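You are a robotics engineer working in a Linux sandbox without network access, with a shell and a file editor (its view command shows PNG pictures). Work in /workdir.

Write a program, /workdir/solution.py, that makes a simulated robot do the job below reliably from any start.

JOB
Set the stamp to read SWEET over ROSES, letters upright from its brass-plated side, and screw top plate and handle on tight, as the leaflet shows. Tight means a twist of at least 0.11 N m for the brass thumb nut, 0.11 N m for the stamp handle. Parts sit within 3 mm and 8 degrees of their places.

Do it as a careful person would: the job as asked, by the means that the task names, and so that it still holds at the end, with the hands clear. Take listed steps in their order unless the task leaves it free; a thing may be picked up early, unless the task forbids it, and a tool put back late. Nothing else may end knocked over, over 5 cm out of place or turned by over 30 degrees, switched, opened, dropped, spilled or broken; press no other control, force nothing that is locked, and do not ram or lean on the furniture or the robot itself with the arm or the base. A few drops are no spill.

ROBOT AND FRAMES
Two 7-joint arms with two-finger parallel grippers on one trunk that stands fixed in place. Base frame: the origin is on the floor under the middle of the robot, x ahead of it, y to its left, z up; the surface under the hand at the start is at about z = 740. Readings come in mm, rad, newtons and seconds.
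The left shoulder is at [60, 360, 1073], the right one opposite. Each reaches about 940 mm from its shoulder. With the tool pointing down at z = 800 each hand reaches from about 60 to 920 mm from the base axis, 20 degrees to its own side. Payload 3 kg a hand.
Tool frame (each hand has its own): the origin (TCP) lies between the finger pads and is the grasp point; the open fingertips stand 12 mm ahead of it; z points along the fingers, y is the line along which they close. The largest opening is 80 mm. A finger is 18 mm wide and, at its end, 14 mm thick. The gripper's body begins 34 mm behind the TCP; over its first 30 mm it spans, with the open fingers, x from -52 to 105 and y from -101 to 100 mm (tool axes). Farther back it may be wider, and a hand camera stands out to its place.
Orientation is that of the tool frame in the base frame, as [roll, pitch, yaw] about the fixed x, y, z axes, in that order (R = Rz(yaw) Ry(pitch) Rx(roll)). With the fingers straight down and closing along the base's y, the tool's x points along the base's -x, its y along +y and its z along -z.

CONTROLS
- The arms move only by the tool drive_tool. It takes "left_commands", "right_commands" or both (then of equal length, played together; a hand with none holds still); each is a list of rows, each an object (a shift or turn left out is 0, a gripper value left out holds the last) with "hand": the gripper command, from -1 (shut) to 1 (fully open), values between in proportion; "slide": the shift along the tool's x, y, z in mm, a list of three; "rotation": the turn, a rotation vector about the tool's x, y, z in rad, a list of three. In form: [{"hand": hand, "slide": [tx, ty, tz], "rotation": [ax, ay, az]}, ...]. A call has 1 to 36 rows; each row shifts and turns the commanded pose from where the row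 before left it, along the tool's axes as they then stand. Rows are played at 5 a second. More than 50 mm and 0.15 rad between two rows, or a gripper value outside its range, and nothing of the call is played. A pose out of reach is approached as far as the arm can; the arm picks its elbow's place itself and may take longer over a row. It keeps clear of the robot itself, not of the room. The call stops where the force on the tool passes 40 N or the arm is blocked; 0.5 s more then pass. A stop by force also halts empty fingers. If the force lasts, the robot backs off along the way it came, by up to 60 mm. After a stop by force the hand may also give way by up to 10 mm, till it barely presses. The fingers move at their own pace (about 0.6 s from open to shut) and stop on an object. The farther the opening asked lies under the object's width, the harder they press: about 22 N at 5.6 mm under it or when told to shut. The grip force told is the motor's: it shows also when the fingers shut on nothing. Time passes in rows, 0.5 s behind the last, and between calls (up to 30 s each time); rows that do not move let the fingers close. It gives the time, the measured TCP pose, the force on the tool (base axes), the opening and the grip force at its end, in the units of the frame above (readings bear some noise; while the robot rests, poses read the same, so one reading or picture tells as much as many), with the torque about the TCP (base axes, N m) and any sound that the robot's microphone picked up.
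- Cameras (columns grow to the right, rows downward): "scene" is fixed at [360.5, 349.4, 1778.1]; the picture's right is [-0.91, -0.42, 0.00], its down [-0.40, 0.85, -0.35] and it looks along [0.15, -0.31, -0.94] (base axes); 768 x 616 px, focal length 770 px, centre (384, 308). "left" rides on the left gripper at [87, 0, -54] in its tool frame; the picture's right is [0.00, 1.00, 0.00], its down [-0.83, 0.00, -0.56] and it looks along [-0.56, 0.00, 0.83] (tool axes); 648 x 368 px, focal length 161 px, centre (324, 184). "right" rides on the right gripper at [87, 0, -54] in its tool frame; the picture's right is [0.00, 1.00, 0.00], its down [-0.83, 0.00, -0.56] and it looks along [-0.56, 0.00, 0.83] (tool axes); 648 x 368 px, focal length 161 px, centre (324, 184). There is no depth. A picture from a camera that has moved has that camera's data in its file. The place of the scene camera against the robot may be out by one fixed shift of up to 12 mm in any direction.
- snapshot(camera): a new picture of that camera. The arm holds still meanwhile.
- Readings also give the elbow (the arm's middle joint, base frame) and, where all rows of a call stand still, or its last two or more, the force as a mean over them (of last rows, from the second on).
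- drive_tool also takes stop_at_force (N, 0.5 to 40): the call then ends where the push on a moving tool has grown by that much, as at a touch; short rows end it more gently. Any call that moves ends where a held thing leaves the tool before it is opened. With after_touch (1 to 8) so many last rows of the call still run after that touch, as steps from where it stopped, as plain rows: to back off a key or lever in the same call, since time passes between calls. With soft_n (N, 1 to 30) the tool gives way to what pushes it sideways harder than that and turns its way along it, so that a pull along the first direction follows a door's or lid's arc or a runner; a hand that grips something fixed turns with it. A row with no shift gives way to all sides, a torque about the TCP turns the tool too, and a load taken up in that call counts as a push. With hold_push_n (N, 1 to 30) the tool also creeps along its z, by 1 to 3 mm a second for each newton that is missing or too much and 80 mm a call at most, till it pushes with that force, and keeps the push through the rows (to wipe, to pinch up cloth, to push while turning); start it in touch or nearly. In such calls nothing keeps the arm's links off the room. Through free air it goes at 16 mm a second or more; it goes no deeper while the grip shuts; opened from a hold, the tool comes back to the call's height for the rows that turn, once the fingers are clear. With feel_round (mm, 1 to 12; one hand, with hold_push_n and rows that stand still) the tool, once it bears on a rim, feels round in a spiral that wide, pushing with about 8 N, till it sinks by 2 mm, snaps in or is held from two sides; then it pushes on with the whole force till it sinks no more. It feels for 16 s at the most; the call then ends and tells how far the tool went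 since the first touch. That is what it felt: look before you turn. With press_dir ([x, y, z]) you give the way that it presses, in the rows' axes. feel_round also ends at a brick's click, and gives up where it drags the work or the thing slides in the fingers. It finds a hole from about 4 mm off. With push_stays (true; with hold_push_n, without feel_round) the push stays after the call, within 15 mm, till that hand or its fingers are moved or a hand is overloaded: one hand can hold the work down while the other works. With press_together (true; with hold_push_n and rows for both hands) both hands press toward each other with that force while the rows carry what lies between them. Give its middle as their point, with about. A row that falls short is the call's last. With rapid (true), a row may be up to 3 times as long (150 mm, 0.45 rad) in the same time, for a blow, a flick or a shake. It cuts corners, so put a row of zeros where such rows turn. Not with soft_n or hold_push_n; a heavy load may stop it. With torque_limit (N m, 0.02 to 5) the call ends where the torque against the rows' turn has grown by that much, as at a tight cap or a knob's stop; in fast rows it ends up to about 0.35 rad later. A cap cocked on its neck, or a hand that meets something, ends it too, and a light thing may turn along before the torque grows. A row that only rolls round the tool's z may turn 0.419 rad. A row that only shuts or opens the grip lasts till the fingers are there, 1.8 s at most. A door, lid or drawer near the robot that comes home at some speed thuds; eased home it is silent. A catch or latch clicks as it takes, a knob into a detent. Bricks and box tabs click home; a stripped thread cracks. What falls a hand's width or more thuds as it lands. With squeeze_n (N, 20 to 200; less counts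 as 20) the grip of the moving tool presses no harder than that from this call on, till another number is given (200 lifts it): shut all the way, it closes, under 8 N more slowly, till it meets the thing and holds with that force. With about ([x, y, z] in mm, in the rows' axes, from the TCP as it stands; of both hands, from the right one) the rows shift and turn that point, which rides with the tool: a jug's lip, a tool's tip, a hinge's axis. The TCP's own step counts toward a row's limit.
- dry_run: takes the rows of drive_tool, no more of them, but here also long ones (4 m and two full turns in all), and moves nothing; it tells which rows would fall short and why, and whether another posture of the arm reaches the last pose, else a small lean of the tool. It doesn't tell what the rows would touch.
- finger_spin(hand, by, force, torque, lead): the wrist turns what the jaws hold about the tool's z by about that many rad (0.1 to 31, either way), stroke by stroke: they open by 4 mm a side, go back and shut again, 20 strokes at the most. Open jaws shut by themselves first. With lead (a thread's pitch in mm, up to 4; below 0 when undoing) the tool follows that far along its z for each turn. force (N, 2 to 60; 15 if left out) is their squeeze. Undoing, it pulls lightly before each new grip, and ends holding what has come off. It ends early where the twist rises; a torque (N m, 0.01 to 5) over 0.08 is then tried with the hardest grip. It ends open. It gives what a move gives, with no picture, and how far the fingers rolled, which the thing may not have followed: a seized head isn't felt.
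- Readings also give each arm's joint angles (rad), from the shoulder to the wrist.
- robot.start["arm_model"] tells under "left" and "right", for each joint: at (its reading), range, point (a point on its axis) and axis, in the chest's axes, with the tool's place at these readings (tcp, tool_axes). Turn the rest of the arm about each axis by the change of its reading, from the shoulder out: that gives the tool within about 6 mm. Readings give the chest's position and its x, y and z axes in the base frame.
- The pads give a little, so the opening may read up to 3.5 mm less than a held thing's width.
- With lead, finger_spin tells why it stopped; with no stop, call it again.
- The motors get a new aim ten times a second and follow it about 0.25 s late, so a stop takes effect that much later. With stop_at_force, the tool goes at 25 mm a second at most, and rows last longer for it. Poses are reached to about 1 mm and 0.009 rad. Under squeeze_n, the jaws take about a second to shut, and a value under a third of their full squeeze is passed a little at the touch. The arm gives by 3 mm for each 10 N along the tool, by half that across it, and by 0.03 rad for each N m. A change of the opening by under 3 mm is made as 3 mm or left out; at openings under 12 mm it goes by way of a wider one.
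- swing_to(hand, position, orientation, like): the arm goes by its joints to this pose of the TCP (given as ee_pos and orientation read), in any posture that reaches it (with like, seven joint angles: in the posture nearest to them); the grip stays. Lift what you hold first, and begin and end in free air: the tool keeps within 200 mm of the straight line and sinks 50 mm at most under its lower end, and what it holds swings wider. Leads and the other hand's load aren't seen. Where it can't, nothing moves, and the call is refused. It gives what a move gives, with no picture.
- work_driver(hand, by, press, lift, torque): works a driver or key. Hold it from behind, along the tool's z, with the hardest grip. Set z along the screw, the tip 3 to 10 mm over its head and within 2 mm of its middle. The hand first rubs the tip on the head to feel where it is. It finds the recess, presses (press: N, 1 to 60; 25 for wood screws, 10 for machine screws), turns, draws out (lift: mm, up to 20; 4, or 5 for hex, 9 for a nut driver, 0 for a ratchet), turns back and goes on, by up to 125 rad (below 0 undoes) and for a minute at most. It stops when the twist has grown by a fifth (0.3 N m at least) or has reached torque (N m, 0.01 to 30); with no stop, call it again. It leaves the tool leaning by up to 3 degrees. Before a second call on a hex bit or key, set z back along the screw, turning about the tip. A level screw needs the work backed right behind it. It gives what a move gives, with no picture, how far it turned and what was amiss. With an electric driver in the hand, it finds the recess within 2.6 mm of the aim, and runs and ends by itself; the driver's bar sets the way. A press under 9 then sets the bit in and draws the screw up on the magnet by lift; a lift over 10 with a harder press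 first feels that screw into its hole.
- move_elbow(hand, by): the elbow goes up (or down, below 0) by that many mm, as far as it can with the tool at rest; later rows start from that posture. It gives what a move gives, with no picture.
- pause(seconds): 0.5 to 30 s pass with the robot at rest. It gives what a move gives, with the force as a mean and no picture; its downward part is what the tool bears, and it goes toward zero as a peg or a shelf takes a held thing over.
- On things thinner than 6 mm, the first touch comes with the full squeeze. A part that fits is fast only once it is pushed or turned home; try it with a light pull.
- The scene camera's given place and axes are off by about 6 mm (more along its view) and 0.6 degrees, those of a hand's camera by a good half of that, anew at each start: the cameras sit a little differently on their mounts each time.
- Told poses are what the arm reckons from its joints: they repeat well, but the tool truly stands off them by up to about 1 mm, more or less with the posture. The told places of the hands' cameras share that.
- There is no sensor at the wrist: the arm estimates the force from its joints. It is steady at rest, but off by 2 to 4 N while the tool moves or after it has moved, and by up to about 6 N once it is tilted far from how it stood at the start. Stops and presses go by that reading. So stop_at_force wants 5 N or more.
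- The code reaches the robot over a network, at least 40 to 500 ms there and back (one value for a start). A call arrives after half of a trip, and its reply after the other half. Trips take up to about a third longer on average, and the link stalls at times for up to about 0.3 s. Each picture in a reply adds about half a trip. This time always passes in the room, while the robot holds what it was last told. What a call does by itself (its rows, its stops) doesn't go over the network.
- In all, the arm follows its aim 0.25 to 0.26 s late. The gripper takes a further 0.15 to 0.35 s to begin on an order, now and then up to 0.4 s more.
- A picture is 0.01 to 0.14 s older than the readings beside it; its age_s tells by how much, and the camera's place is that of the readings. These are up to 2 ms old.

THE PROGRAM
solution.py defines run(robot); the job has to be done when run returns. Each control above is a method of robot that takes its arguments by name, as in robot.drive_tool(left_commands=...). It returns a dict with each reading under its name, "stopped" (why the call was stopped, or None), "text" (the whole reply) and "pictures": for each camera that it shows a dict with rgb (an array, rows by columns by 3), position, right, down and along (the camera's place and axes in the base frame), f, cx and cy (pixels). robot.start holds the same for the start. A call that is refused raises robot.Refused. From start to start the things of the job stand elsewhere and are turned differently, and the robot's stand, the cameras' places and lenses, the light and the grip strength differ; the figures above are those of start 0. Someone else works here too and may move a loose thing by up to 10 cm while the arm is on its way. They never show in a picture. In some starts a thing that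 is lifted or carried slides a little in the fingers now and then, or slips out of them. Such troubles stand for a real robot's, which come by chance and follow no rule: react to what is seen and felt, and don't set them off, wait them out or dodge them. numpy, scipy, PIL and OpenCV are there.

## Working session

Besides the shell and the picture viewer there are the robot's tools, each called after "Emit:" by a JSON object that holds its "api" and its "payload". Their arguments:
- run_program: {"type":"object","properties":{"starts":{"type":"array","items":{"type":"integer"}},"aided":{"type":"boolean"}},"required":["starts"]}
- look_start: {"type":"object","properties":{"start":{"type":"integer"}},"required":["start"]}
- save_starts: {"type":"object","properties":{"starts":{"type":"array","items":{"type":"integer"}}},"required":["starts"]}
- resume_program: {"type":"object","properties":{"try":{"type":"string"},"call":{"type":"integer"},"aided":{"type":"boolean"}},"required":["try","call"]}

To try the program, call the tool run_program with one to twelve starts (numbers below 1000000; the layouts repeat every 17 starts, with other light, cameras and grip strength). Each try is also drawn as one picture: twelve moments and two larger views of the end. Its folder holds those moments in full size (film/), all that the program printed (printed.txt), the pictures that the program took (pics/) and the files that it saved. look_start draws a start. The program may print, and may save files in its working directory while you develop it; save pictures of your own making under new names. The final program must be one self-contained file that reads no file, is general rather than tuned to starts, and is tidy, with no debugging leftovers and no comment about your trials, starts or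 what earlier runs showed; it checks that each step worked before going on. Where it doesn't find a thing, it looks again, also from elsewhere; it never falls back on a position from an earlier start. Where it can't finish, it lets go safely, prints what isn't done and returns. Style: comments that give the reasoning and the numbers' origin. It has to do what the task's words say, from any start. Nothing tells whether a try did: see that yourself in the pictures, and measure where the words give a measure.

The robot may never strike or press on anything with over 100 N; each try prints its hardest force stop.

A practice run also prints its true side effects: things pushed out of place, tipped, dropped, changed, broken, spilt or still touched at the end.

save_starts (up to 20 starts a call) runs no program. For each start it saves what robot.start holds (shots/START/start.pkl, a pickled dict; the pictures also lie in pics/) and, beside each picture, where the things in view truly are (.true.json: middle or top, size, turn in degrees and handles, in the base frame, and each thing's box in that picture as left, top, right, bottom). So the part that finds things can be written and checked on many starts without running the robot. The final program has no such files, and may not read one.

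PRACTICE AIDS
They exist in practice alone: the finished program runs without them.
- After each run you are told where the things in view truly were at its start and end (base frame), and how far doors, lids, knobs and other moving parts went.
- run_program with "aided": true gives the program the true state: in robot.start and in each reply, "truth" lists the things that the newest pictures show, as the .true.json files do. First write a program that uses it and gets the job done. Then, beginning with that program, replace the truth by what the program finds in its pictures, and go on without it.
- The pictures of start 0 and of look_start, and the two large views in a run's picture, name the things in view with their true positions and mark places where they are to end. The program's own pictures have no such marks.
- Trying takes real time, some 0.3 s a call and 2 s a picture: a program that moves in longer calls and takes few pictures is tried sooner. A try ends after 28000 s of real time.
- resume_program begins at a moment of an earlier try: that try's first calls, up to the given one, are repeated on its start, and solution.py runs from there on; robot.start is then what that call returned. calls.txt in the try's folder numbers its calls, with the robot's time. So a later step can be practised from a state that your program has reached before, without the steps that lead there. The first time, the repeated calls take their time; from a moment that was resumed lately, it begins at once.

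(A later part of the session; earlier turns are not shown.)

```bash
cd /workdir && cat src/e_arm.py src/f_plan.py
```

```text
# --------------------------------------------------------------------------------------
# The arms
# --------------------------------------------------------------------------------------
class Arm:
    """One arm with its gripper and camera. Both arms share the latest readings."""

    def __init__(self, robot, name, readings):
        self.robot, self.name, self.readings = robot, name, readings
        self.side = 1 if name == "left" else -1
        self.mount = np.zeros(6)        # how its camera sits off the told place
        self.grip = None                # how it holds a part, while it does
        self.failures = []              # tool poses at which a grip went wrong
        model = robot.start["arm_model"][name]
        joints = np.array(model["point"])
        self.shoulder = joints[0] + robot.start["chest position"]
        self.upper = np.linalg.norm(joints[3] - joints[0])
        self.fore = np.linalg.norm(joints[4] - joints[3])
        self.fore_bend = np.arccos(abs(unit(joints[4] - joints[3]) @ model["axis"][4]))
        to_tool = (model["tcp"] - joints[5]) @ np.array(model["tool_axes"]).T
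        self.hand_length, self.hand_offset = abs(to_tool[2]), np.hypot(*to_tool[:2])
        self.roll_range = model["range"][6]

    @property
    def tool(self):
        return make_pose(self.readings[self.name + "_ee_pos"],
                         rot("xyz", self.readings[self.name + "_orientation"]))

    @property
    def opening(self):
        return self.readings[self.name + "_width"]

    def heading(self, position):
        return np.arctan2(*(position - self.shoulder)[1::-1])

    def unwound(self, tool):
        """The tool's yaw, counted so that the wrist need not pass its end stops."""
        middle = self.heading(tool[:3, 3]) + self.side * np.mean(self.roll_range)
        return middle + wrap(tool_angles(tool)[0] - middle)

    def strain(self, tool):
        """How awkward a pose is for the arm with its elbow up; infinite if out of reach."""
        position, along = tool[:3, 3], tool[:3, 2]
        forearm = np.append((position - self.shoulder)[:2], 0.0)
        for _ in range(4):      # the wrist sits off the tool's axis, toward the forearm
            offset = unit(forearm - (forearm @ along) * along)
            to_wrist = position - self.hand_length * along - self.hand_offset * offset - self.shoulder
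            span = np.linalg.norm(to_wrist)
            at_wrist = np.arccos(np.clip((span ** 2 + self.fore ** 2 - self.upper ** 2)
                                         / (2 * span * self.fore), -1, 1))
            pitch = np.arcsin(to_wrist[2] / span) - at_wrist - self.fore_bend
            level = unit(to_wrist * (1, 1, 0))
            forearm = level * np.cos(pitch) + UP * np.sin(pitch)
            bend = np.arccos(np.clip(forearm @ along, -1, 1))
            if bend < 0.2 and 250 < span < 0.8 * (self.upper + self.fore):
                return 1.2      # a straight wrist: the arm gets there by swinging its elbow out
        twist = np.arccos(np.clip(unit(np.cross(forearm, along)) @ np.cross(UP, level), -1, 1))
        roll = self.side * np.arctan2(-offset @ tool[:3, 1], -offset @ tool[:3, 0])
        roll = abs(wrap(roll - np.mean(self.roll_range))) - np.ptp(self.roll_range) / 2
        slack = self.upper + self.fore - span
        # Keep off the stretched or folded elbow and the wrist's end stops.
        if slack < 8 or span < 250 or twist > 2.0 or roll > -0.15:
            return np.inf
        return 10 / slack + 0.1 / bend + 0.3 * twist ** 2 - 0.1 / roll

    def grudge(self, tool):
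        """An extra cost for a grip like those that have failed, so that another is tried."""
        return 1.5 * sum(np.linalg.norm((tool - failed)[:3, 3]) < 15 and np.abs(tool - failed)[:3, :3].max() < 0.1
                         for failed in self.failures)

    def between(self, start, goal, step, turn=0.14):
        """Poses along the straight line to goal, the wrist turning the way that it can."""
        a, b = (np.r_[pose[:3, 3], self.unwound(pose), tool_angles(pose)[1]] for pose in (start, goal))
        count = int(max(np.linalg.norm((b - a)[:3]) / step, np.linalg.norm((b - a)[3:]) / turn)) + 1
        return [tool_pose(c[:3], *c[3:]) for c in np.linspace(a, b, count + 1)[1:-1]] + [goal]

    def note(self, reply):
        self.readings.update(reply)
        return reply["stopped"]

    def play(self, poses, opening=None, **options):
        """Drive through the poses; returns why the arm stopped short, or None."""
        while poses:
            rows, last = [], self.tool
            for pose in poses[:36]:
                step, last = inv(last) @ pose, pose
                rows.append({"slide": step[:3, 3].tolist(),
                             "rotation": Rotation.from_matrix(step[:3, :3]).as_rotvec().tolist()})
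            if opening is not None:
                rows[0]["hand"] = opening / 40 - 1
            stopped = self.note(self.robot.drive_tool(**{self.name + "_commands": rows}, **options))
            if stopped:
                return stopped
            poses = poses[36:]
            if poses:           # go on from where the arm really got
                poses = self.between(self.tool, poses[0], 45) + poses[1:]
        return None

    def move(self, *goals, step=40.0, opening=None):
        """Move through free air along straight lines."""
        for attempt in range(2):
            poses, last = [], self.tool
            for goal in goals:
                poses, last = poses + self.between(last, goal, step), goal
            stopped = self.play(poses, opening)
            if stopped:
                raise Mishap(f"the {self.name} arm was stopped: {stopped}")
            miss = inv(goals[-1]) @ self.tool
            if np.linalg.norm(miss[:3, 3]) < 4 and Rotation.from_matrix(miss[:3, :3]).magnitude() < 0.04:
                return
            goals = goals[-1:]
        raise Mishap(f"the {self.name} arm fell short")

    def feel(self, goal, step=1.5, force=6.0):
        """Creep toward goal; returns whether something was touched on the way."""
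        stopped = self.play(self.between(self.tool, goal, step), stop_at_force=force)
        if self.grip and not self.holds():
            raise Mishap("the part slipped out of the fingers")
        return stopped is not None

    def settle(self, goal, tolerance=0.3, tries=3):
        """The joints stick by about half a millimetre: nudge until the error is small."""
        for _ in range(tries):
            if np.linalg.norm((self.tool - goal)[:2, 3]) < tolerance:
                break
            self.play([goal])

    def set_opening(self, opening):
        return self.play([self.tool], opening)

    def holds(self):
        return self.grip is not None and self.opening > self.grip.width / 2

    def let_go(self, opening):
        self.grip = None
        self.set_opening(opening)

    def spin(self, angle, pitch, twist):
        """Turn what is between the fingers; returns whether the twist was reached."""
        self.grip = None
        stopped = self.note(self.robot.finger_spin(hand=self.name, by=angle, lead=pitch, torque=twist))
        return stopped is not None and "torque asked" in stopped

    def look(self):
        picture = self.robot.snapshot(camera=self.name)["pictures"][self.name]
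        return View(picture, self.tool, self.opening, self.mount)



# --------------------------------------------------------------------------------------
# Planning
# --------------------------------------------------------------------------------------
TRAVEL = 102.0          # the TCP's height over the table on its way: a held block clears the studs
PAD_POINT = 6.0         # the pads' middle of contact, ahead of the TCP
ALL_ROUND = np.radians(np.arange(0, 360, 30))


@lru_cache(maxsize=None)
def hand_points(opening):
    return np.vstack([box.surface(float(np.clip(-box.high[2] / 7, 3, 14))) for box in hand_boxes(opening)])


class Relief:
    """All that stands on the table as a height map, to keep the hand clear of it.

    Whatever is clear of a height map can be reached from straight above.
    """
    STEP, CORNER, CELLS = 2.0, np.array([150.0, -800.0]), (520, 800)
    MARGINS = ((2, np.inf), (4, 2.0), (8, 0.6), (16, 0.15))     # room in mm, and the cost of less

    def __init__(self, table, boxes, heaps):
        self.heights = np.full(self.CELLS, table, np.float32)
        for box in boxes:
            low, high = (self.cell(bound) for bound in (box.corners().min(0), box.corners().max(0)))
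            xs, ys = np.mgrid[low[0]:high[0] + 1, low[1]:high[1] + 1]
            ground = np.dstack([np.dstack([xs, ys]) * self.STEP + self.CORNER, np.full(xs.shape, table)])
            tops = table + 500 * (1 - box.crossing(ground + 500 * UP, ground))
            self.heights[xs, ys] = np.maximum(self.heights[xs, ys], tops)
        self.grown = [self.widened(self.heights, room) for room, _ in self.MARGINS]
        self.soft = np.zeros(self.CELLS, np.float32)
        self.soft[self.cell(heaps)] = heaps[:, 2]
        self.soft = self.widened(self.soft, 4)

    def cell(self, points):
        index = np.rint((np.asarray(points)[..., :2] - self.CORNER) / self.STEP).astype(int)
        return tuple(np.clip(index[..., k], 0, self.CELLS[k] - 1) for k in (0, 1))

    def widened(self, heights, radius):
        size = 2 * int(radius / self.STEP) + 1
        return cv2.dilate(heights, cv2.getStructuringElement(cv2.MORPH_ELLIPSE, (size, size)))

    def cramp(self, points):
        """What it costs to have the hand's points here; infinite if they would hit."""
        cell, z = self.cell(points), points[:, 2]
        cost = max(0.0, (self.soft[cell] - z).max()) / 12       # a cloth may be brushed
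        for grown, (_, price) in zip(self.grown, self.MARGINS):
            if (grown[cell] + 1.0 > z).any():
                return cost + price
        return cost

    def open_places(self, arms):
        """Level places with the most room round them, that both arms reach well."""
        rough = (self.widened(self.heights, 24) + self.widened(-self.heights, 24) > 1) | (self.soft > 0)
        room = ndimage.distance_transform_edt((self.heights < self.heights.min() + BOARD_TOP + 2)
                                              & (self.soft == 0)) * self.STEP
        places = level_grid((520, 0, 0), 140, 280, 20).reshape(-1, 3)
        places[:, 2] = self.heights[self.cell(places)]
        far = np.max([np.linalg.norm((places - arm.shoulder)[:, :2], axis=1) for arm in arms], 0)
        worth = np.minimum(room[self.cell(places)], 110) - np.abs(places[:, 0] - 460) / 10
        worth[rough[self.cell(places)] | (far > 730)] = 0
        chosen = []
        while worth.max() > 40 and len(chosen) < 12:
            chosen.append(places[worth.argmax()])
            worth[np.linalg.norm(places - chosen[-1], axis=1) < 70] = 0
        return chosen


@dataclass
class Grip:
    tool: np.ndarray        # the tool's pose at the part
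    hold: np.ndarray        # the part's pose in the tool once the fingers have squared it
    width: float
    opening: float
    cost: float


@dataclass
class Plan:
    arm: Arm
    grip: Grip
    release: np.ndarray     # the tool's pose where it lets go
    cost: float


def grip_pose(point, tips, yaw, lean):
    """The tool with its pads' middle over a point and its fingertips' lowest corner at tips."""
    tool = tool_pose(point, yaw, lean)
    tool = shifted(tool, -PAD_POINT * tool[:3, 2])
    return at_height(tool, tips + 12 * np.cos(lean) + 9 * abs(np.sin(lean)))


def grips(part, for_seating):
    """The ways to take a part, whether or not the arm can: for its seat, or to shift it."""
    kind, pose = part.kind, part.pose
    bottom, width, skews = lowest_point(kind, pose), kind.width, [0.0]
    leans = (0, -0.12, 0.12, -0.24, 0.24, -0.4, 0.4, -0.52, 0.52, -0.62, 0.7, 0.85, 0.93, 1.02)
    if kind is PLATE:       # by its long edges, at or near the middle
        yaws = yaw_of(pose) + np.array([0.5, -0.5]) * np.pi
        spots = [(carry(pose, (0, y, 3)), abs(y) / 20) for y in (0, -10, 10, -25, 25)]
        spots = [(point, point[2] - 3 - 29 * abs(pose[2, 0]) + rise, cost + extra)
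                 for point, cost in spots for rise, extra in ((-3, 0), (1.5, 0.5), (3, 2))]
    elif np.sin(part.tilt) > 0.5:       # lying: across the axis, as low as the ground allows
        yaws = np.arctan2(pose[1, 2], pose[0, 2]) + np.array([0, np.pi])
        point = carry(pose, UP * kind.waist)
        spots = [(point, max(bottom + rise, point[2] - 11), cost) for rise, cost in ((2, 0), (6, 0.4), (11, 1.2))]
    else:
        yaws = yaw_of(pose) + (ALL_ROUND[::3] if kind is LETTER else ALL_ROUND)
        depth = kind.grip_depth
        if kind is LETTER:  # shutting fingers square a block that is turned by up to 25 degrees
            skews = [0.0, -0.2, 0.2, -0.4, 0.4]
            depth, width = (15, STEM) if part.tilt > 2 else (depth if for_seating else 13, HEAD)
        spots = [(part.middle, bottom + kind.height - depth, 0.0)]
    if for_seating:         # what is screwed must be on the tool's axis
        leans = leans[:5] if kind is LETTER else (0,)
    for yaw, skew, lean, (point, tips, cost) in product(yaws, skews, leans, spots):
        if kind is PLATE:
            lean += np.arcsin(pose[:3, 2] @ (np.cos(yaw), np.sin(yaw), 0))
        hold = inv(grip_pose(point, tips, yaw, lean)) @ pose
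        for gap, extra in ((9, 0.0), (5, 0.7)):     # on each side of the part
            yield Grip(grip_pose(point, tips, yaw + skew, lean), hold, width, width + 2 * gap,
                       cost + extra + 3 * abs(skew) + (3 if for_seating else 0.5) * abs(lean))


def effort(arm, relief, tool, opening):
    """The cost of coming down to a pose from the travelling height."""
    cost = arm.strain(tool)
    if cost < np.inf:
        cost += relief.cramp(carry(tool, hand_points(opening)))
    if cost < np.inf:
        cost += 0.3 * arm.strain(at_height(tool, TABLE_Z + TRAVEL))
    return cost


def cheapest(arms, relief, options, best_release):
    """The best plan over arms and grips; best_release(arm, grip) gives (cost, pose)."""
    best = Plan(None, None, None, np.inf)
    for grip, arm in product(sorted(options, key=lambda grip: grip.cost), arms):
        if grip.cost >= best.cost:
            break
        cost = grip.cost + arm.grudge(grip.tool) + effort(arm, relief, grip.tool, grip.opening)
        if cost < best.cost:
            cost += relief.cramp(carry(grip.tool, hand_points(grip.width))) / 2
        if cost < best.cost:
            more, release = best_release(arm, grip)
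            if cost + more < best.cost:
                best = Plan(arm, grip, release, cost + more)
    return best


def plan_seating(arms, relief, part, seat):
    """How to bring a part to its seat in one grip."""
    if part.tilt > 0.3 or (part.kind is PLATE and abs(part.pose[2, 0]) > 0.04):
        return Plan(None, None, None, np.inf)
    turns = {LETTER.name: [0], PLATE.name: [0, np.pi]}.get(part.kind.name, ALL_ROUND)

    def best_release(arm, grip):
        options = []
        for pose in turned(seat, turns):
            tool = pose @ inv(grip.hold)
            # The fingers themselves come down to the neighbours; the rest must have room.
            options.append((effort(arm, relief, shifted(tool, 24 * UP), grip.width) + arm.strain(tool), tool))
        return min(options, key=lambda option: option[0])

    return cheapest(arms, relief, grips(part, True), best_release)


def plan_shifting(arms, relief, part, kit):
    """How to set a part down at an open place, if possible more upright."""
    kind, known = part.kind, {}
    if kind is PLATE:       # only its rests leave room for the fingertips under its edges
        places, yaws = [carry(kit, (REST_X, 0, REST_TOP))], yaw_of(kit) + np.array([0.5, -0.5]) * np.pi
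    else:
        places, yaws = relief.open_places(arms), ALL_ROUND

    def set_down(arm, grip, lean):
        options = [(np.inf, None)]
        for place, yaw in product(places, yaws):
            tool = tool_pose(place, yaw, lean)
            pose = tool @ grip.hold
            shift = place - (*carry(pose, UP * kind.height / 2)[:2], lowest_point(kind, pose))
            tool = shifted(tool, shift)
            # What is left lying is best stood up from the end that points to the shoulder.
            askew = np.hypot(*pose[:2, 2]) - pose[:2, 2] @ unit((arm.shoulder - place)[:2])
            options.append((effort(arm, relief, shifted(tool, UP), grip.opening) + askew, tool))
        return min(options, key=lambda option: option[0])

    def best_release(arm, grip):
        lean, axis = tool_angles(grip.tool)[1], grip.hold[:3, 2]
        if part.tilt > 2:           # upside down: lay it on its side first
            leans = [(lean + way * turn, 0.0) for way in (1, -1) for turn in (1.5, 1.3)]
        elif part.tilt > 0.5:       # stand it up; it rights itself from the last few degrees
            upright = np.arctan2(axis[0], -axis[2])
            leans = [(upright - np.sign(upright) * short, 5 * short) for short in (0, 0.07, 0.14)]
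            leans += [(lean, 6.0)] + [(upright - np.sign(upright) * 0.5, 1.0)] * (kind is NUT)
        else:
            leans = [(lean, 0.0)]
        options = [(np.inf, None)]
        for lean, extra in leans:
            key = (arm.name, round(lean, 2), grip.opening, *np.round(grip.hold[:3, 2:], 1).ravel())
            if -0.8 < lean < 1.2:
                if key not in known:
                    known[key] = set_down(arm, grip, lean)
                options.append((known[key][0] + extra, known[key][1]))
        return min(options, key=lambda option: option[0])

    return cheapest(arms, relief, grips(part, False), best_release)


def route(arm, relief, start, goal, points):
    """Waypoints to the goal on which these points of the tool's frame keep clear."""
    detours = [(0, 0, 0), (0, 0, 50), (-50, 0, 0), (-30, 50, 0), (-30, -50, 0), (-110, 0, 0),
               (-110, 70, 0), (-110, -70, 0), (-220, 0, 50)]
    options = []
    for out, back in sorted(product(detours, detours), key=lambda pair: np.abs(pair).sum()):
        goals = [shifted(start, out)] * any(out) + [shifted(goal, back)] * any(back) + [goal]
        poses = [pose for a, b in zip([start] + goals, goals) for pose in arm.between(a, b, 20)]
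        costs = [relief.cramp(carry(pose, points)) + min(arm.strain(pose), 20) / 2 for pose in poses]
        options.append((max(costs) + np.abs([out, back]).sum() / 200, goals))
        if max(costs) < max(costs[0], costs[-1]) + 0.7:     # hardly worse than its ends
            break
    cost, goals = min(options, key=lambda option: option[0])
    if cost == np.inf:
        raise Mishap(f"the {arm.name} arm has no clear way")
    return goals
```

```bash
cd /workdir && cat src/g_job.py
```

```text
# --------------------------------------------------------------------------------------
# The job
# --------------------------------------------------------------------------------------
@dataclass
class Step:
    name: str
    kind: Kind
    seat: np.ndarray        # the part's pose in the holder's frame
    letter: str = None


PLATE_TOP = POST_TOP + PLATE_THICK
# The leaflet's order. A letter reads toward the holder's -y when seen from the brass plate.
STEPS = ([Step(f"letter {k % 5 + 1} of {WORDS[k // 5]}", LETTER,
               flat_pose(*POCKETS[k], DECK_TOP - HEAD_FOOT, -np.pi / 2), letter)
          for k, letter in enumerate("".join(WORDS))]
         + [Step("the top plate", PLATE, flat_pose(0, 0, POST_TOP, 0)),
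            Step("the left thumb nut", NUT, flat_pose(0, STUD_Y, PLATE_TOP, 0)),
            Step("the right thumb nut", NUT, flat_pose(0, -STUD_Y, PLATE_TOP, 0)),
            Step("the handle", HANDLE, flat_pose(0, 0, PLATE_TOP, 0))])

# Heights over the seat at which a part is free of it, has surely entered, and is let go,
# and how far off its middle it still enters. A block drops the last 8 mm by itself, since
# the fingers don't fit between its neighbours.
FITS = {LETTER.name: (18.5, 11.0, 8.5, 0.45), PLATE.name: (16.0, 4.0, -3.0, 0.7),
        NUT.name: (10.0, 9.0, 1.0, 0.6), HANDLE.name: (11.0, 10.0, 1.0, 0.6)}
TWISTS = {NUT.name: 0.18, HANDLE.name: 0.22}    # well over the 0.11 asked: the reading is coarse
PITCH = 0.8                                     # of the M5 studs

LOOKOUTS = ((560, 220, 1000, 0.2), (700, 350, 1050, 0.2), (450, 120, 1050, 0.0))    # x, y, z, lean
# Each arm's views of its half of the kit: x, y, z, yaw, lean. The first six cover the
# table; the turned and leaning ones tell the camera's place on the hand from the kit's.
TOUR = ((-200, 290, 160, 0, 0), (-200, 90, 160, 0, 0), (-60, 90, 160, 0, 0), (50, 90, 160, 0, 0),
        (50, 290, 160, 0, 0), (-60, 290, 160, 0, 0), (-10, 187, 110, 1.4, 0),
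        (-40, 187, 110, 0, 0.4), (0, 187, 110, 0, -0.4), (-10, 187, 110, -1.4, 0))
HOVER = 50.0            # over a grip: the camera sees the part clear of the fingers


class Job:
    def __init__(self, robot):
        readings = dict(robot.start)
        self.arms = [Arm(robot, name, readings) for name in ("left", "right")]
        self.kit = None
        self.holder = np.eye(4)         # its pose in the kit's frame
        self.leaflet, self.heaps = [], np.zeros((0, 3))
        self.loose, self.done = [], []

    # ---- What is where -----------------------------------------------------------------
    def seat(self, step):
        return self.kit @ self.holder @ step.seat

    def fitted_boxes(self):
        return [box for step in self.done for box in Part(step.kind, self.seat(step)).boxes()]

    def fixtures(self):
        return [box.moved(self.kit) for box in RACKS + RESTS + [CRADLE, DECK] + POSTS + STUDS]

    def relief(self, without=None):
        boxes = [BOARD.moved(self.kit)] + self.fixtures() + self.fitted_boxes() + self.leaflet
        boxes += [box for part in self.loose if part is not without for box in part.boxes()]
        return Relief(self.kit[2, 3], boxes, self.heaps)

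    def forget(self, part):
        self.loose = [other for other in self.loose if other is not part]

    def look_out(self):
        for x, y, z, lean in LOOKOUTS:
            for arm in self.arms:
                arm.move(tool_pose((x, arm.side * y, z), 0, lean))
            kit = find_kit([arm.look() for arm in self.arms])
            if kit is not None:
                self.kit = at_height(kit, TABLE_Z)
                return
        raise Mishap("the project board was not found")

    def tour(self, arm):
        views = []
        for x, y, z, yaw, lean in TOUR:
            place = carry(self.kit, (x, arm.side * y, z))
            pose = tool_pose(place, arm.heading(place) + arm.side * yaw if yaw else 0, lean)
            for _ in range(30):
                if arm.strain(pose) > 1.5:
                    pose = shifted(pose, 10 * unit((arm.shoulder - place) * (1, 1, 0)))
            self.travel(arm, pose)
            views.append(arm.look())
        return views

    def survey(self):
        """Calibrate the cameras and find all that lies about."""
        tours = [self.tour(arm) for arm in self.arms]
        level = np.mean([calibrate(views, self.kit, 2.0)[1][2, 3] for views in tours])
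        for arm, views in zip(self.arms, tours):
            arm.mount, kit, share = calibrate(views, at_height(self.kit, level), 0.1)
            if share < 0.6:
                self.kit = None
                raise Mishap("the board is not where it was")
            self.kit = kit
        everything = tours[0] + tours[1]
        self.leaflet, self.heaps = find_surroundings(everything, self.kit)
        for view in everything:
            weigh_colours(view, self.fixtures() + self.fitted_boxes(), self.leaflet)
        for step in self.done:
            explain(everything, Part(step.kind, self.seat(step)))
        self.loose = []
        for arm, views in zip(self.arms, tours):
            for part in find_parts(views, self.kit, (-50, arm.side * 215), 300, 215):
                self.loose.append(part)
                explain(everything, part)
        if all(step.kind is not PLATE for step in self.done):
            self.loose += filter(None, [find_plate(everything, self.kit, (REST_X, 0), 160, 200)])

    def screens(self):
        return [box.moved(self.kit) for box in [DECK] + POSTS] + self.fitted_boxes()

    def measure_holder(self, view, part):
        """Bring the kit's and the holder's frames up to date; the part hides some edges."""
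        screens = self.screens() + part.boxes()
        kit = sight_kit(view, self.kit, screens)
        if kit is None:
            raise Mishap("the board is not where it was")
        self.kit, self.holder = kit, inv(kit) @ sight_holder(view, kit @ self.holder, screens[1:])

    # ---- Moving ------------------------------------------------------------------------
    def high(self, pose):
        return at_height(pose, max(pose[2, 3], self.kit[2, 3] + TRAVEL))

    def cross(self, arm, goal, opening=None, load=()):
        """Rise, go over everything to the place above goal, and come down to it."""
        points = np.vstack([hand_points(round(opening or arm.opening))] + [box.surface(5) for box in load])
        for a, b in ((arm.tool, self.high(arm.tool)), (None, self.high(goal)), (self.high(goal), goal)):
            if a is None:
                arm.move(*route(arm, self.relief(), arm.tool, b, points), opening=opening)
            elif abs(a[2, 3] - b[2, 3]) > 2:
                arm.move(b, step=25)

    def park(self, arm):
        rest = tool_pose((380, arm.side * 480, 1000))       # out of the other arm's way
        if np.linalg.norm((arm.tool - rest)[:3, 3]) > 10:
            self.cross(arm, rest)

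    def travel(self, arm, goal, opening=None, load=()):
        self.park(self.arms[arm is self.arms[0]])
        self.cross(arm, goal, opening, load)

    # ---- Picking up and putting down ---------------------------------------------------
    def choose(self, step, shifts):
        """The part to take for a step, how to take it, and whether that is to its seat."""
        parts = ([part for part in self.loose if part.kind is step.kind and part.letter == step.letter]
                 or [part for part in self.loose if part.kind is step.kind and part.letter is None])
        if not parts:
            raise Mishap("its part was not found")
        reliefs = [self.relief(part) for part in parts]
        options = [(plan_seating(self.arms, relief, part, self.seat(step)), part)
                   for part, relief in zip(parts, reliefs)]
        seating, part = min(options, key=lambda option: option[0].cost)
        if seating.cost > 4 + 2 * shifts:       # awkward: a second grip from an open place is safer
            options = [(plan_shifting(self.arms, relief, part, self.kit), part)
                       for part, relief in zip(parts, reliefs)]
            shifting, other = min(options, key=lambda option: option[0].cost)
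            if shifting.cost < seating.cost:
                return other, shifting, False
        if seating.cost == np.inf:
            raise Mishap("its part is out of reach")
        return part, seating, True

    def confirm(self, part, plan):
        """Look at a part from over its grip. If it is where it was, fit the grip to it."""
        arm, tool = plan.arm, plan.grip.tool
        yaw, lean = tool_angles(tool)
        hover = shifted(tool, HOVER * UP)
        upright = tool_pose((*part.middle[:2], hover[2, 3] + 10), yaw, np.clip(lean, -0.25, 0.25))
        if abs(lean) > 0.3 and effort(arm, self.relief(part), upright, plan.grip.opening) < 5:
            hover = upright
        self.travel(arm, hover, max(plan.grip.opening, 46))
        view = arm.look()
        sight_kit(view, self.kit, self.screens())
        weigh_colours(view, self.fixtures() + self.fitted_boxes(), self.leaflet)
        found = recognise(view, self.kit, part)
        if found is None:
            raise Mishap(f"the {part.kind.name} is not where it was")
        change = found.pose @ inv(part.pose)
        same = (np.linalg.norm(found.middle - part.middle) < 2.5 and np.abs(change - np.eye(4))[:3, :3].max() < 0.15
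                and found.letter == part.letter)
        part.pose, part.letter = found.pose, found.letter
        plan.grip.tool = tool_pose(carry(change, tool[:3, 3]), yaw + yaw_of(change), lean)
        return same

    def pick(self, part, plan):
        """Grip the part and lift it."""
        arm, grip = plan.arm, plan.grip
        arm.move(shifted(grip.tool, HOVER * UP), opening=grip.opening)
        if arm.feel(grip.tool, 5, 8) and arm.tool[2, 3] > grip.tool[2, 3] + 3:
            arm.failures.append(grip.tool)
            raise Mishap(f"the fingers met something over the {part.kind.name}")
        arm.settle(grip.tool, 0.5, 2)
        arm.set_opening(0)
        if abs(arm.opening - (grip.width - 0.8)) > 1.6:     # the pads give by 0.8 mm
            arm.failures.append(grip.tool)
            arm.set_opening(grip.opening)
            raise Mishap(f"the grip on the {part.kind.name} failed")
        # The fingers centre it along their line; across it, it stays where it was.
        grip.hold = shifted(grip.hold, (inv(arm.tool) @ grip.tool)[:3, 3] * (1, 0, 1))
        arm.grip = grip
        self.forget(part)

    def put_down(self, arm, kind, release):
        grip = arm.grip
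        self.travel(arm, shifted(release, 14 * UP), load=Part(kind, grip.hold).boxes())
        if not arm.feel(shifted(release, -8 * UP), 2):
            raise Mishap(f"the {kind.name} met no ground")
        pose = arm.tool @ grip.hold
        arm.let_go(grip.opening)
        arm.move(shifted(arm.tool, 40 * UP), step=10)
        return pose

    def fetch(self, step):
        """Get the step's part into the fingers, upright and so that it can be seated."""
        shifts = 0
        for _ in range(16):
            part, plan, direct = self.choose(step, shifts)
            if not self.confirm(part, plan):
                continue
            self.pick(part, plan)
            if direct:
                return plan
            kind = part.kind
            down = Part(kind, self.put_down(plan.arm, kind, plan.release), letter=part.letter)
            if kind is PLATE:
                down.pose = laid_down(self.kit, down.pose)
            else:       # it settles into the nearest of its ways to rest
                tilt, height = min(kind.rests, key=lambda rest: abs(rest[0] - down.tilt))
                yaw = np.arctan2(*down.pose[1::-1, 2]) if np.sin(tilt) > 0.1 else yaw_of(down.pose)
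                level = support_levels(self.kit, down.middle).max()
                down.pose = resting(kind, (*down.middle[:2], level + height), yaw, tilt)
            self.loose.append(down)
            shifts += 1
        raise Mishap("its part could not be got ready")

    # ---- Seating -----------------------------------------------------------------------
    def aim(self, step, plan):
        """Carry the part over its seat and measure both; gives the tool's pose for home."""
        arm, hold = plan.arm, plan.grip.hold
        turn = inv(self.seat(step)) @ plan.release @ hold       # the symmetry that was chosen
        turn = flat_pose(0, 0, 0, yaw_of(turn) if step.kind is not LETTER else 0)
        self.travel(arm, self.high(plan.release), load=Part(step.kind, hold).boxes())
        view = arm.look()
        self.measure_holder(view, Part(step.kind, view.tool @ hold))
        held = Part(step.kind, view.tool @ hold)
        if step.kind is LETTER:
            seen = match_face([view], [held.pose], 6, step.letter)
        home = self.seat(step) @ turn @ inv(hold)
        return tool_pose(home[:3, 3], *tool_angles(home))

    def insert(self, arm, kind, home):
        """Lower the part until it enters. Where it stands on a rim, lift it and try the
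        likeliest place that is left; sliding it over the rim would drag the board along."""
        free, entered, release, play = FITS[kind.name]
        step = 0.15
        places = level_grid((0, 0, 0), 3, 3, step)
        belief = 1 / (1 + (places ** 2).sum(-1) / 1.5) ** 3
        for _ in range(25):
            chance = ndimage.gaussian_filter(belief, 0.6 * play / step)
            goal = shifted(home, places[np.unravel_index(chance.argmax(), chance.shape)])
            arm.move(shifted(goal, free * UP), step=15)
            arm.settle(shifted(goal, free * UP))
            arm.feel(shifted(goal, release * UP))
            off = (arm.tool - home)[:3, 3]
            if off[2] < entered:
                return
            belief[np.abs(places - off)[..., :2].max(-1) < play] *= 0.1
            arm.move(at_height(arm.tool, home[2, 3] + free))
        raise Mishap(f"the {kind.name} did not enter")

    def screw(self, arm, kind, home):
        """Spin the part down its stud until the twist rises."""
        for turn in (6, 31, 31, 31, 31):
            if arm.spin(turn, PITCH, TWISTS[kind.name]):
                return
            # The fingers don't quite follow it down; from here on they grip it low.
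            arm.move(tool_pose(home[:3, 3] + UP, *tool_angles(arm.tool)), step=5)
        raise Mishap(f"the {kind.name} did not get tight")

    def verify(self, arm, step):
        """Look from above whether the step's part sits in its place."""
        arm.move(self.high(arm.tool), step=15)
        view = arm.look()
        seat = Part(step.kind, self.seat(step))
        self.measure_holder(view, seat)
        seat.pose = self.seat(step)
        if step.kind is LETTER:
            found = match_face([view], [seat.pose], 5, step.letter)
            good = found.score > LEGIBLE
        elif step.kind is PLATE:
            found, good = seat, True
        else:
            weigh_colours(view, self.fixtures() + self.fitted_boxes(), self.leaflet)
            found, _ = match_outline([view], step.kind, [seat.pose], np.outer(np.arange(-4, 10, 0.25), UP))
            good = found.score > 0.3
        # The camera looks aslant, so a part that stands too high seems to be off its place.
        if not good or np.linalg.norm(found.middle - seat.middle) > 2:
            raise Mishap(f"{step.name} is not seated")

    def do(self, step):
        plan = self.fetch(step)
        arm = plan.arm
        home = self.aim(step, plan)
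        self.insert(arm, step.kind, home)
        if step.kind.name in TWISTS:
            self.screw(arm, step.kind, home)
        else:
            arm.let_go(plan.grip.width + 12)
        self.verify(arm, step)
        self.done.append(step)

    # ---- The whole ---------------------------------------------------------------------
    def free_hands(self):
        """After a mishap: put back what is still held, and raise the hands."""
        for arm in self.arms:
            if arm.holds():
                try:
                    self.put_down(arm, LETTER, arm.grip.tool)
                except Mishap as mishap:
                    print(f"Putting the part back: {mishap}.")
            arm.let_go(min(max(arm.opening + 10, 36), 80))

    def work(self):
        mishaps = 0
        while len(self.done) < len(STEPS) and mishaps < 3:
            try:
                if mishaps:
                    self.free_hands()
                if self.kit is None:
                    self.look_out()
                self.survey()
                for step in STEPS[len(self.done):]:
                    self.do(step)
            except Mishap as mishap:
                print(f"At {STEPS[len(self.done)].name}: {mishap}.")
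                mishaps += 1

    def finish(self):
        try:
            self.free_hands()
            for arm in self.arms if self.kit is not None else ():
                self.park(arm)
        except Mishap as mishap:
            print(f"Clearing the hands: {mishap}.")
        left = [step.name for step in STEPS[len(self.done):]]
        print("Not done: " + ", ".join(left) + "." if left else "The stamp is set and screwed tight.")


def run(robot):
    job = Job(robot)
    job.work()
    job.finish()
```

```bash
cd /workdir && cat dev/hooks.py dev/lib.py dev/sub.py dev/build.sh dev/v.py dev/t2.py; ls runs; ls runs/015_start4 | head -20; ls
```

```text
# ---- development hooks ----
import pickle as _pickle, traceback as _tb, time as _time
np.set_printoptions(suppress=True, precision=2, linewidth=200)
_LOG = []
_TR = open("trace.txt", "w")
_N = [0]
_STATE = {}
def _p(*a):
    print(f"[{_N[0]:3d} {_STATE.get('clock', 0):6.1f}]", *a, file=_TR, flush=True)
def _look(self):
    reply = self.robot.snapshot(camera=self.name)
    picture = reply["pictures"][self.name]
    meta = {k: v for k, v in picture.items() if k != "rgb"}
    _LOG.append(dict(arm=self.name, meta=meta, png=cv2.imencode(".png", picture["rgb"])[1], tool=self.tool, opening=self.opening,
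                     mount=np.array(self.mount), truth=reply.get("truth"), clock=self.readings["clock"], call=_N[0],
                     who=[f.name for f in _tb.extract_stack()[-6:-1]], joints=self.readings[self.name + "_joint angles"]))
    return View(picture, self.tool, self.opening, self.mount)
Arm.look = _look
class _Robot:
    def __init__(s, r): s._r = r; s.start = r.start; s.Refused = r.Refused
    def __getattr__(s, n):
        f = getattr(s._r, n)
        def g(**kw):
            _N[0] += 1
            out = f(**kw)
            _STATE['clock'] = out.get('clock', _STATE.get('clock', 0))
            extra = [l for l in out['text'].split('\n') if l and not l.startswith(('left', 'right', 'chest', 'clock', 'stopped'))] if n != 'snapshot' else []
            h = kw.get('hand') or ('left' if 'left_commands' in kw else 'right')
            if n != 'snapshot' and out[h + '_elbow'][2] < 1100: extra.append(f"ELBOW {out[h + '_elbow']}")
            if n == 'finger_spin' or extra or (out.get('stopped') and 'as much as was asked' not in out['stopped']):
                _p('     *', n, h, out.get('stopped'), extra, out[h + '_ee_pos'], out[h + '_width'])
            return out
        return g
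def _truth(point):
    T = [t for t in (_LOG[-1]['truth'] or []) if 'centre' in t and t['name'] not in ('stamp holder', 'stamp project board')]
    if not T: return ''
    t = min(T, key=lambda t: np.linalg.norm(np.subtract(t['centre'], point)))
    return f"T:{t['name'][-5:]} {np.subtract(t['centre'], point)} tilt {t.get('tilt')}"
def _ang(t): return np.array(tool_angles(t))
def _wrap(owner, name, after=None, before=None):
    f = owner[name] if isinstance(owner, dict) else getattr(owner, name)
    def g(*a, **k):
        if before: before(*a, **k)
        try:
            out = f(*a, **k)
        except Mishap as e:
            if not getattr(e, 'told', 0): _p('!!! MISHAP in', name, e); e.told = 1
            raise
        if after: after(out, *a, **k)
        return out
    if isinstance(owner, dict): owner[name] = g
    else: setattr(owner, name, g)
def _caller(): return [f.name for f in _tb.extract_stack() if f.name not in ('g', '<lambda>', '_caller', '_feel', '_face', '_outl')][-1]
G = globals()
_wrap(Job, 'survey', lambda o, j: _p('survey', j.kit[:3, 3], [(p.letter or p.kind.name[:5]) + ('' if p.tilt < .05 else f'~{p.tilt:.1f}') + str(np.round(p.middle[:2]).astype(int)) for p in j.loose], [a.mount[:3] for a in j.arms]))
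def _save(j, s):
    _p('== ', s.name, s.letter or '')
    _STATE.setdefault('jobs', {})[_N[0]] = dict(kit=j.kit, holder=j.holder, leaflet=[(b.low, b.high, b.pose) for b in j.leaflet], heaps=j.heaps,
        loose=[(p.kind.name, p.pose, p.letter) for p in j.loose], done=len(j.done), mounts=[a.mount for a in j.arms])
_wrap(Job, 'do', before=_save)
_wrap(Job, 'choose', lambda o, j, s, n: _p('  plan', 'seat' if o[2] else 'SHIFT', o[0].letter, np.round(o[0].middle), f'tilt {o[0].tilt:.1f}', o[1].arm.name, f'cost {o[1].cost:.1f}', _ang(o[1].grip.tool), '>', _ang(o[1].release), np.round(o[1].release[:2, 3]), o[1].grip.opening))
_wrap(G, 'recognise', lambda o, v, k, p: _p(f'  recog #{len(_LOG) - 1}', None if o is None else (o.letter, round(o.score, 2), o.middle - p.middle), f'dz {v.tool[2, 3] - _LOG[-1]["tool"][2, 3]:.2f}', _truth((o or p).middle)))
_wrap(Job, 'pick', lambda o, j, p, pl: _p('  picked w', pl.arm.opening, 'miss', (inv(pl.arm.tool) @ pl.grip.tool)[:3, 3]))
_wrap(Job, 'measure_holder', lambda o, j, v, p: _p(f'  holder #{len(_LOG) - 1}', j.kit[:2, 3], f'{yaw_of(j.kit) * 1000:.1f}', j.holder[:2, 3], f'{yaw_of(j.holder) * 1000:.1f}', f'dz {v.tool[2, 3] - _LOG[-1]["tool"][2, 3]:.2f}'))
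def _face(o, v, poses, *a):
    if _caller() in ('aim', 'verify'): _p('  face', _caller(), round(o.score, 2), 'tool-frame shift', v[0].tool[:3, :3].T @ (o.pose - poses[0])[:3, 3], _truth(o.middle))
_wrap(G, 'match_face', _face)
def _outl(o, v, kind, poses, *a):
    if _caller() in ('aim', 'verify'): _p('  outline', _caller(), round(o[0].score, 2), (o[0].pose - poses[0])[:3, 3], _truth(o[0].middle))
_wrap(G, 'match_outline', _outl)
_wrap(Job, 'insert', before=lambda j, a, k, h: _STATE.update(home=h))
def _feel(o, arm, goal, *a, **k):
    if _caller() == 'insert': _p('    peck', (goal - _STATE['home'])[:2, 3], '->', (arm.tool - _STATE['home'])[:3, 3], o, arm.readings[arm.name + '_contact_force'])
    elif o: _p('    touch in', _caller(), (arm.tool - goal)[:3, 3], arm.readings[arm.name + '_contact_force'])
_wrap(Arm, 'feel', _feel)
for _n in ('put_down', 'aim', 'screw', 'verify', 'confirm', 'cross'): _wrap(Job, _n)
_run = job if "job" in globals() else run
def run(robot):
    try:
        _run(_Robot(robot))
    finally:
        _pickle.dump(_LOG, open("log.pkl", "wb")); _pickle.dump(_STATE.get('jobs'), open("jobs.pkl", "wb"))
import sys,pickle,time,os,glob,json
SRC=[f for f in sorted(glob.glob('/workdir/src/*.py'))]
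exec(''.join(open(f).read() for f in SRC))
sys.path.insert(0,'/workdir/dev')
from mont import mont
np.set_printoptions(suppress=True,precision=2,linewidth=170)
def load(run):
    if not os.path.exists(run): run=sorted(glob.glob(f'/workdir/runs/{run}'))[-1]
    out=[]
    for r in pickle.load(open(run+'/log.pkl','rb')):
        p=dict(r['meta']); p['rgb']=cv2.imdecode(r['png'],1)
        v=View(p,r['tool'],r['opening'],r['mount']); v.arm=r['arm']; v.truth=r['truth']; v.who=r['who']; v.clock=r['clock']; v.joints=r['joints']
        out.append(v)
    return out
def bgr(v): return np.ascontiguousarray(v.rgb[...,::-1])
def survey(run):
    V=load(run); out={}
    kit=find_kit(V[:2])
    for a in('left','right'):
        W=[v for v in V[2:] if v.arm==a]; S=W[:10]
        m,k,sh=calibrate(S,kit,3)
        for v in W: v.set_mount(m); v.kit=k; v.mount=m
        out[a]=(k,S,W[10:])
    T=[]
    for v in V:
        for t in v.truth or []:
            if not any(t['name']==o['name'] and np.linalg.norm(np.subtract(t['centre'],o['centre']))<4 for o in T): T.append(t)
    return out,T
def cached(run):
    f='/workdir/dev/cache_'+run+'.pkl'
    if not os.path.exists(f):
        o,T=survey(run); pickle.dump({a:(k,S[0].mount) for a,(k,S,C) in o.items()},open(f,'wb'))
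    c=pickle.load(open(f,'rb')); V=load(run); out={}
    for a,(k,m) in c.items():
        W=[v for v in V[2:] if v.arm==a]
        for v in W: v.set_mount(m); v.kit=k; v.mount=m
        out[a]=(k,W[:10],W[10:])
    T=[]
    for v in V:
        for t in v.truth or []:
            if not any(t['name']==o['name'] and np.linalg.norm(np.subtract(t['centre'],o['centre']))<4 for o in T): T.append(t)
    return out,T
def labelled(run):
    """truth at start with letters, from the longest listing"""
    V=load(run); best=None; T=[]
    import re
    s=int(run.split('start')[-1])%17
    from lay import truth
    lists=[json.load(open(f))['things'] for f in glob.glob(f'/workdir/shots/{s}/pics/*.true.json')]+[v.truth for v in V if v.truth]
    L=max(lists,key=lambda l:sum(t['name']=='letter block' for t in l))
    B=[t for t in L if t['name']=='letter block']; assert len(B)==10
    return [(np.array(t['centre']),l) for t,l in zip(B,'SWEETROSES')]
def show(v,parts,c,half=30,sc=6,ev=True):
    p=v.project(c); x0,y0=int(p[0])-half,int(p[1])-half
    im=window(v.rgb,np.array([x0,y0]),(2*half,2*half)).astype(float); im=np.clip(im*230/max(np.percentile(im,99),1),0,255).astype(np.uint8)
    im=cv2.resize(im[...,::-1],None,fx=sc,fy=sc,interpolation=cv2.INTER_CUBIC)
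    out=[im]
    if ev:
        e=window(v.evidence,np.array([x0,y0]),(2*half,2*half)); out.append(cv2.resize((e*127+127).astype(np.uint8),None,fx=sc,fy=sc,interpolation=cv2.INTER_NEAREST))
    for im in out:
      for part in parts:
        for pts,_ in part.kind.pieces:
            q=(v.project(carry(part.pose,pts))-(x0,y0)+.5)*sc-.5
            cv2.polylines(im,[cv2.convexHull(q.astype(np.int32))],True,(255,255,0),1)
    return np.vstack(out)
def sub(f,a,b):
    s=open(f).read(); assert s.count(a)==1,(f,a,s.count(a)); open(f,'w').write(s.replace(a,b))
def cut(f,a,b,new):
    s=open(f).read(); assert s.count(a)==1,(f,a,s.count(a)); i=s.index(a); j=s.index(b,i+len(a)) if b else len(s); open(f,'w').write(s[:i]+new+s[j:])
A,B,C,D,E,F,G=('src/a_head.py','src/b_geom.py','src/c_view.py','src/d_parts.py','src/e_arm.py','src/f_plan.py','src/g_job.py'); H='dev/hooks.py'
#!/bin/bash
# build.sh [extra files...]  -> solution.py
cd /workdir; cat src/*.py "$@" > solution.py; python3 -m py_compile solution.py && wc -l solution.py
# v.py RUN idx... : montage of logged pictures
exec(open('dev/lib.py').read())
V=load(sys.argv[1]); sc=float(os.environ.get('SC',1.5)); crop=eval(os.environ.get('CROP','None'))
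mont([bgr(V[int(i)]) for i in sys.argv[2:]],'viz/a.png',cols=int(os.environ.get('COLS',2)),scale=sc,crop=crop)
exec(open('dev/lib.py').read())
_rb=read_block; SC=[]
def read_block(*a):
    b=_rb(*a); SC.append(b); return b
def one(run):
    o,T=cached(run); L=labelled(run); found=[]; VV=o['left'][1]+o['right'][1]; del SC[:]; t0=time.time()
    lf,cl=find_surroundings(VV,o['left'][0])
    for a,(k,S,C) in o.items():
        fx=[b.moved(k) for b in RACKS+RESTS+[CRADLE,DECK]+POSTS+STUDS]
        for v in S: weigh_colours(v,fx,lf)
    for a,(k,S,C) in o.items():
        for p in find_parts(S,k,(-50,(1 if a=='left' else -1)*215),300,215): found.append(p); explain(VV,p)
    pl=find_plate(VV,k,(-125,0),160,200)
    bad=[]; real=[]; false=[0]
    for p in found:
        t=min([t for t in T if 'centre' in t],key=lambda t:np.linalg.norm(t['centre']-p.middle)); e=np.linalg.norm(t['centre']-p.middle)
        l=min(L,key=lambda x:np.linalg.norm(x[0]-p.middle))[1]
        if e>4.5 or (p.letter and p.letter!=l) or (t['name']=='letter block' and t['tilt']<5 and not p.letter): bad.append((p.kind.name,p.letter,l,round(e,1),round(p.score,2),np.round(p.middle)))
    for b in SC:
        t=min([t for t in T if 'centre' in t],key=lambda t:np.linalg.norm(t['centre']-b.middle))
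        (real if t['name']=='letter block' and t['tilt']<5 and np.linalg.norm(t['centre']-b.middle)<4 else false).append(b.score)
    print(run,len(found),'plate',pl and round(pl.score,2),'real',np.sort(real)[:3],'false',np.round(max(false),2),bad,f'{time.time()-t0:.0f}s',flush=True)
if __name__=='__main__':
    from multiprocessing import Pool
    cv2.setNumThreads(1)
    Pool(2).map(one,sys.argv[1:] or [os.path.basename(f)[6:-4] for f in sorted(glob.glob('dev/cache_*'))],1)
002_start0
003_start0
004_start0
005_start0
006_start0
007_start0
008_start0
009_start0
010_start17
010_start19
010_start23
011_start34
011_start36
011_start39
011_start40
011_start43
011_start44
012_start35
012_start37
012_start38
012_start41
012_start42
012_start45
012_start46
012_start47
012_start48
012_start49
012_start50
013_start0
013_start17
013_start34
014_start1
014_start4
015_start1
015_start4
015_start7
calls.txt
film
film.png
jobs.pkl
log.pkl
pics
printed.txt
solution.py
trace.txt
__pycache__
dev
pics
runs
shots
solution.py
src
start0
viz
```

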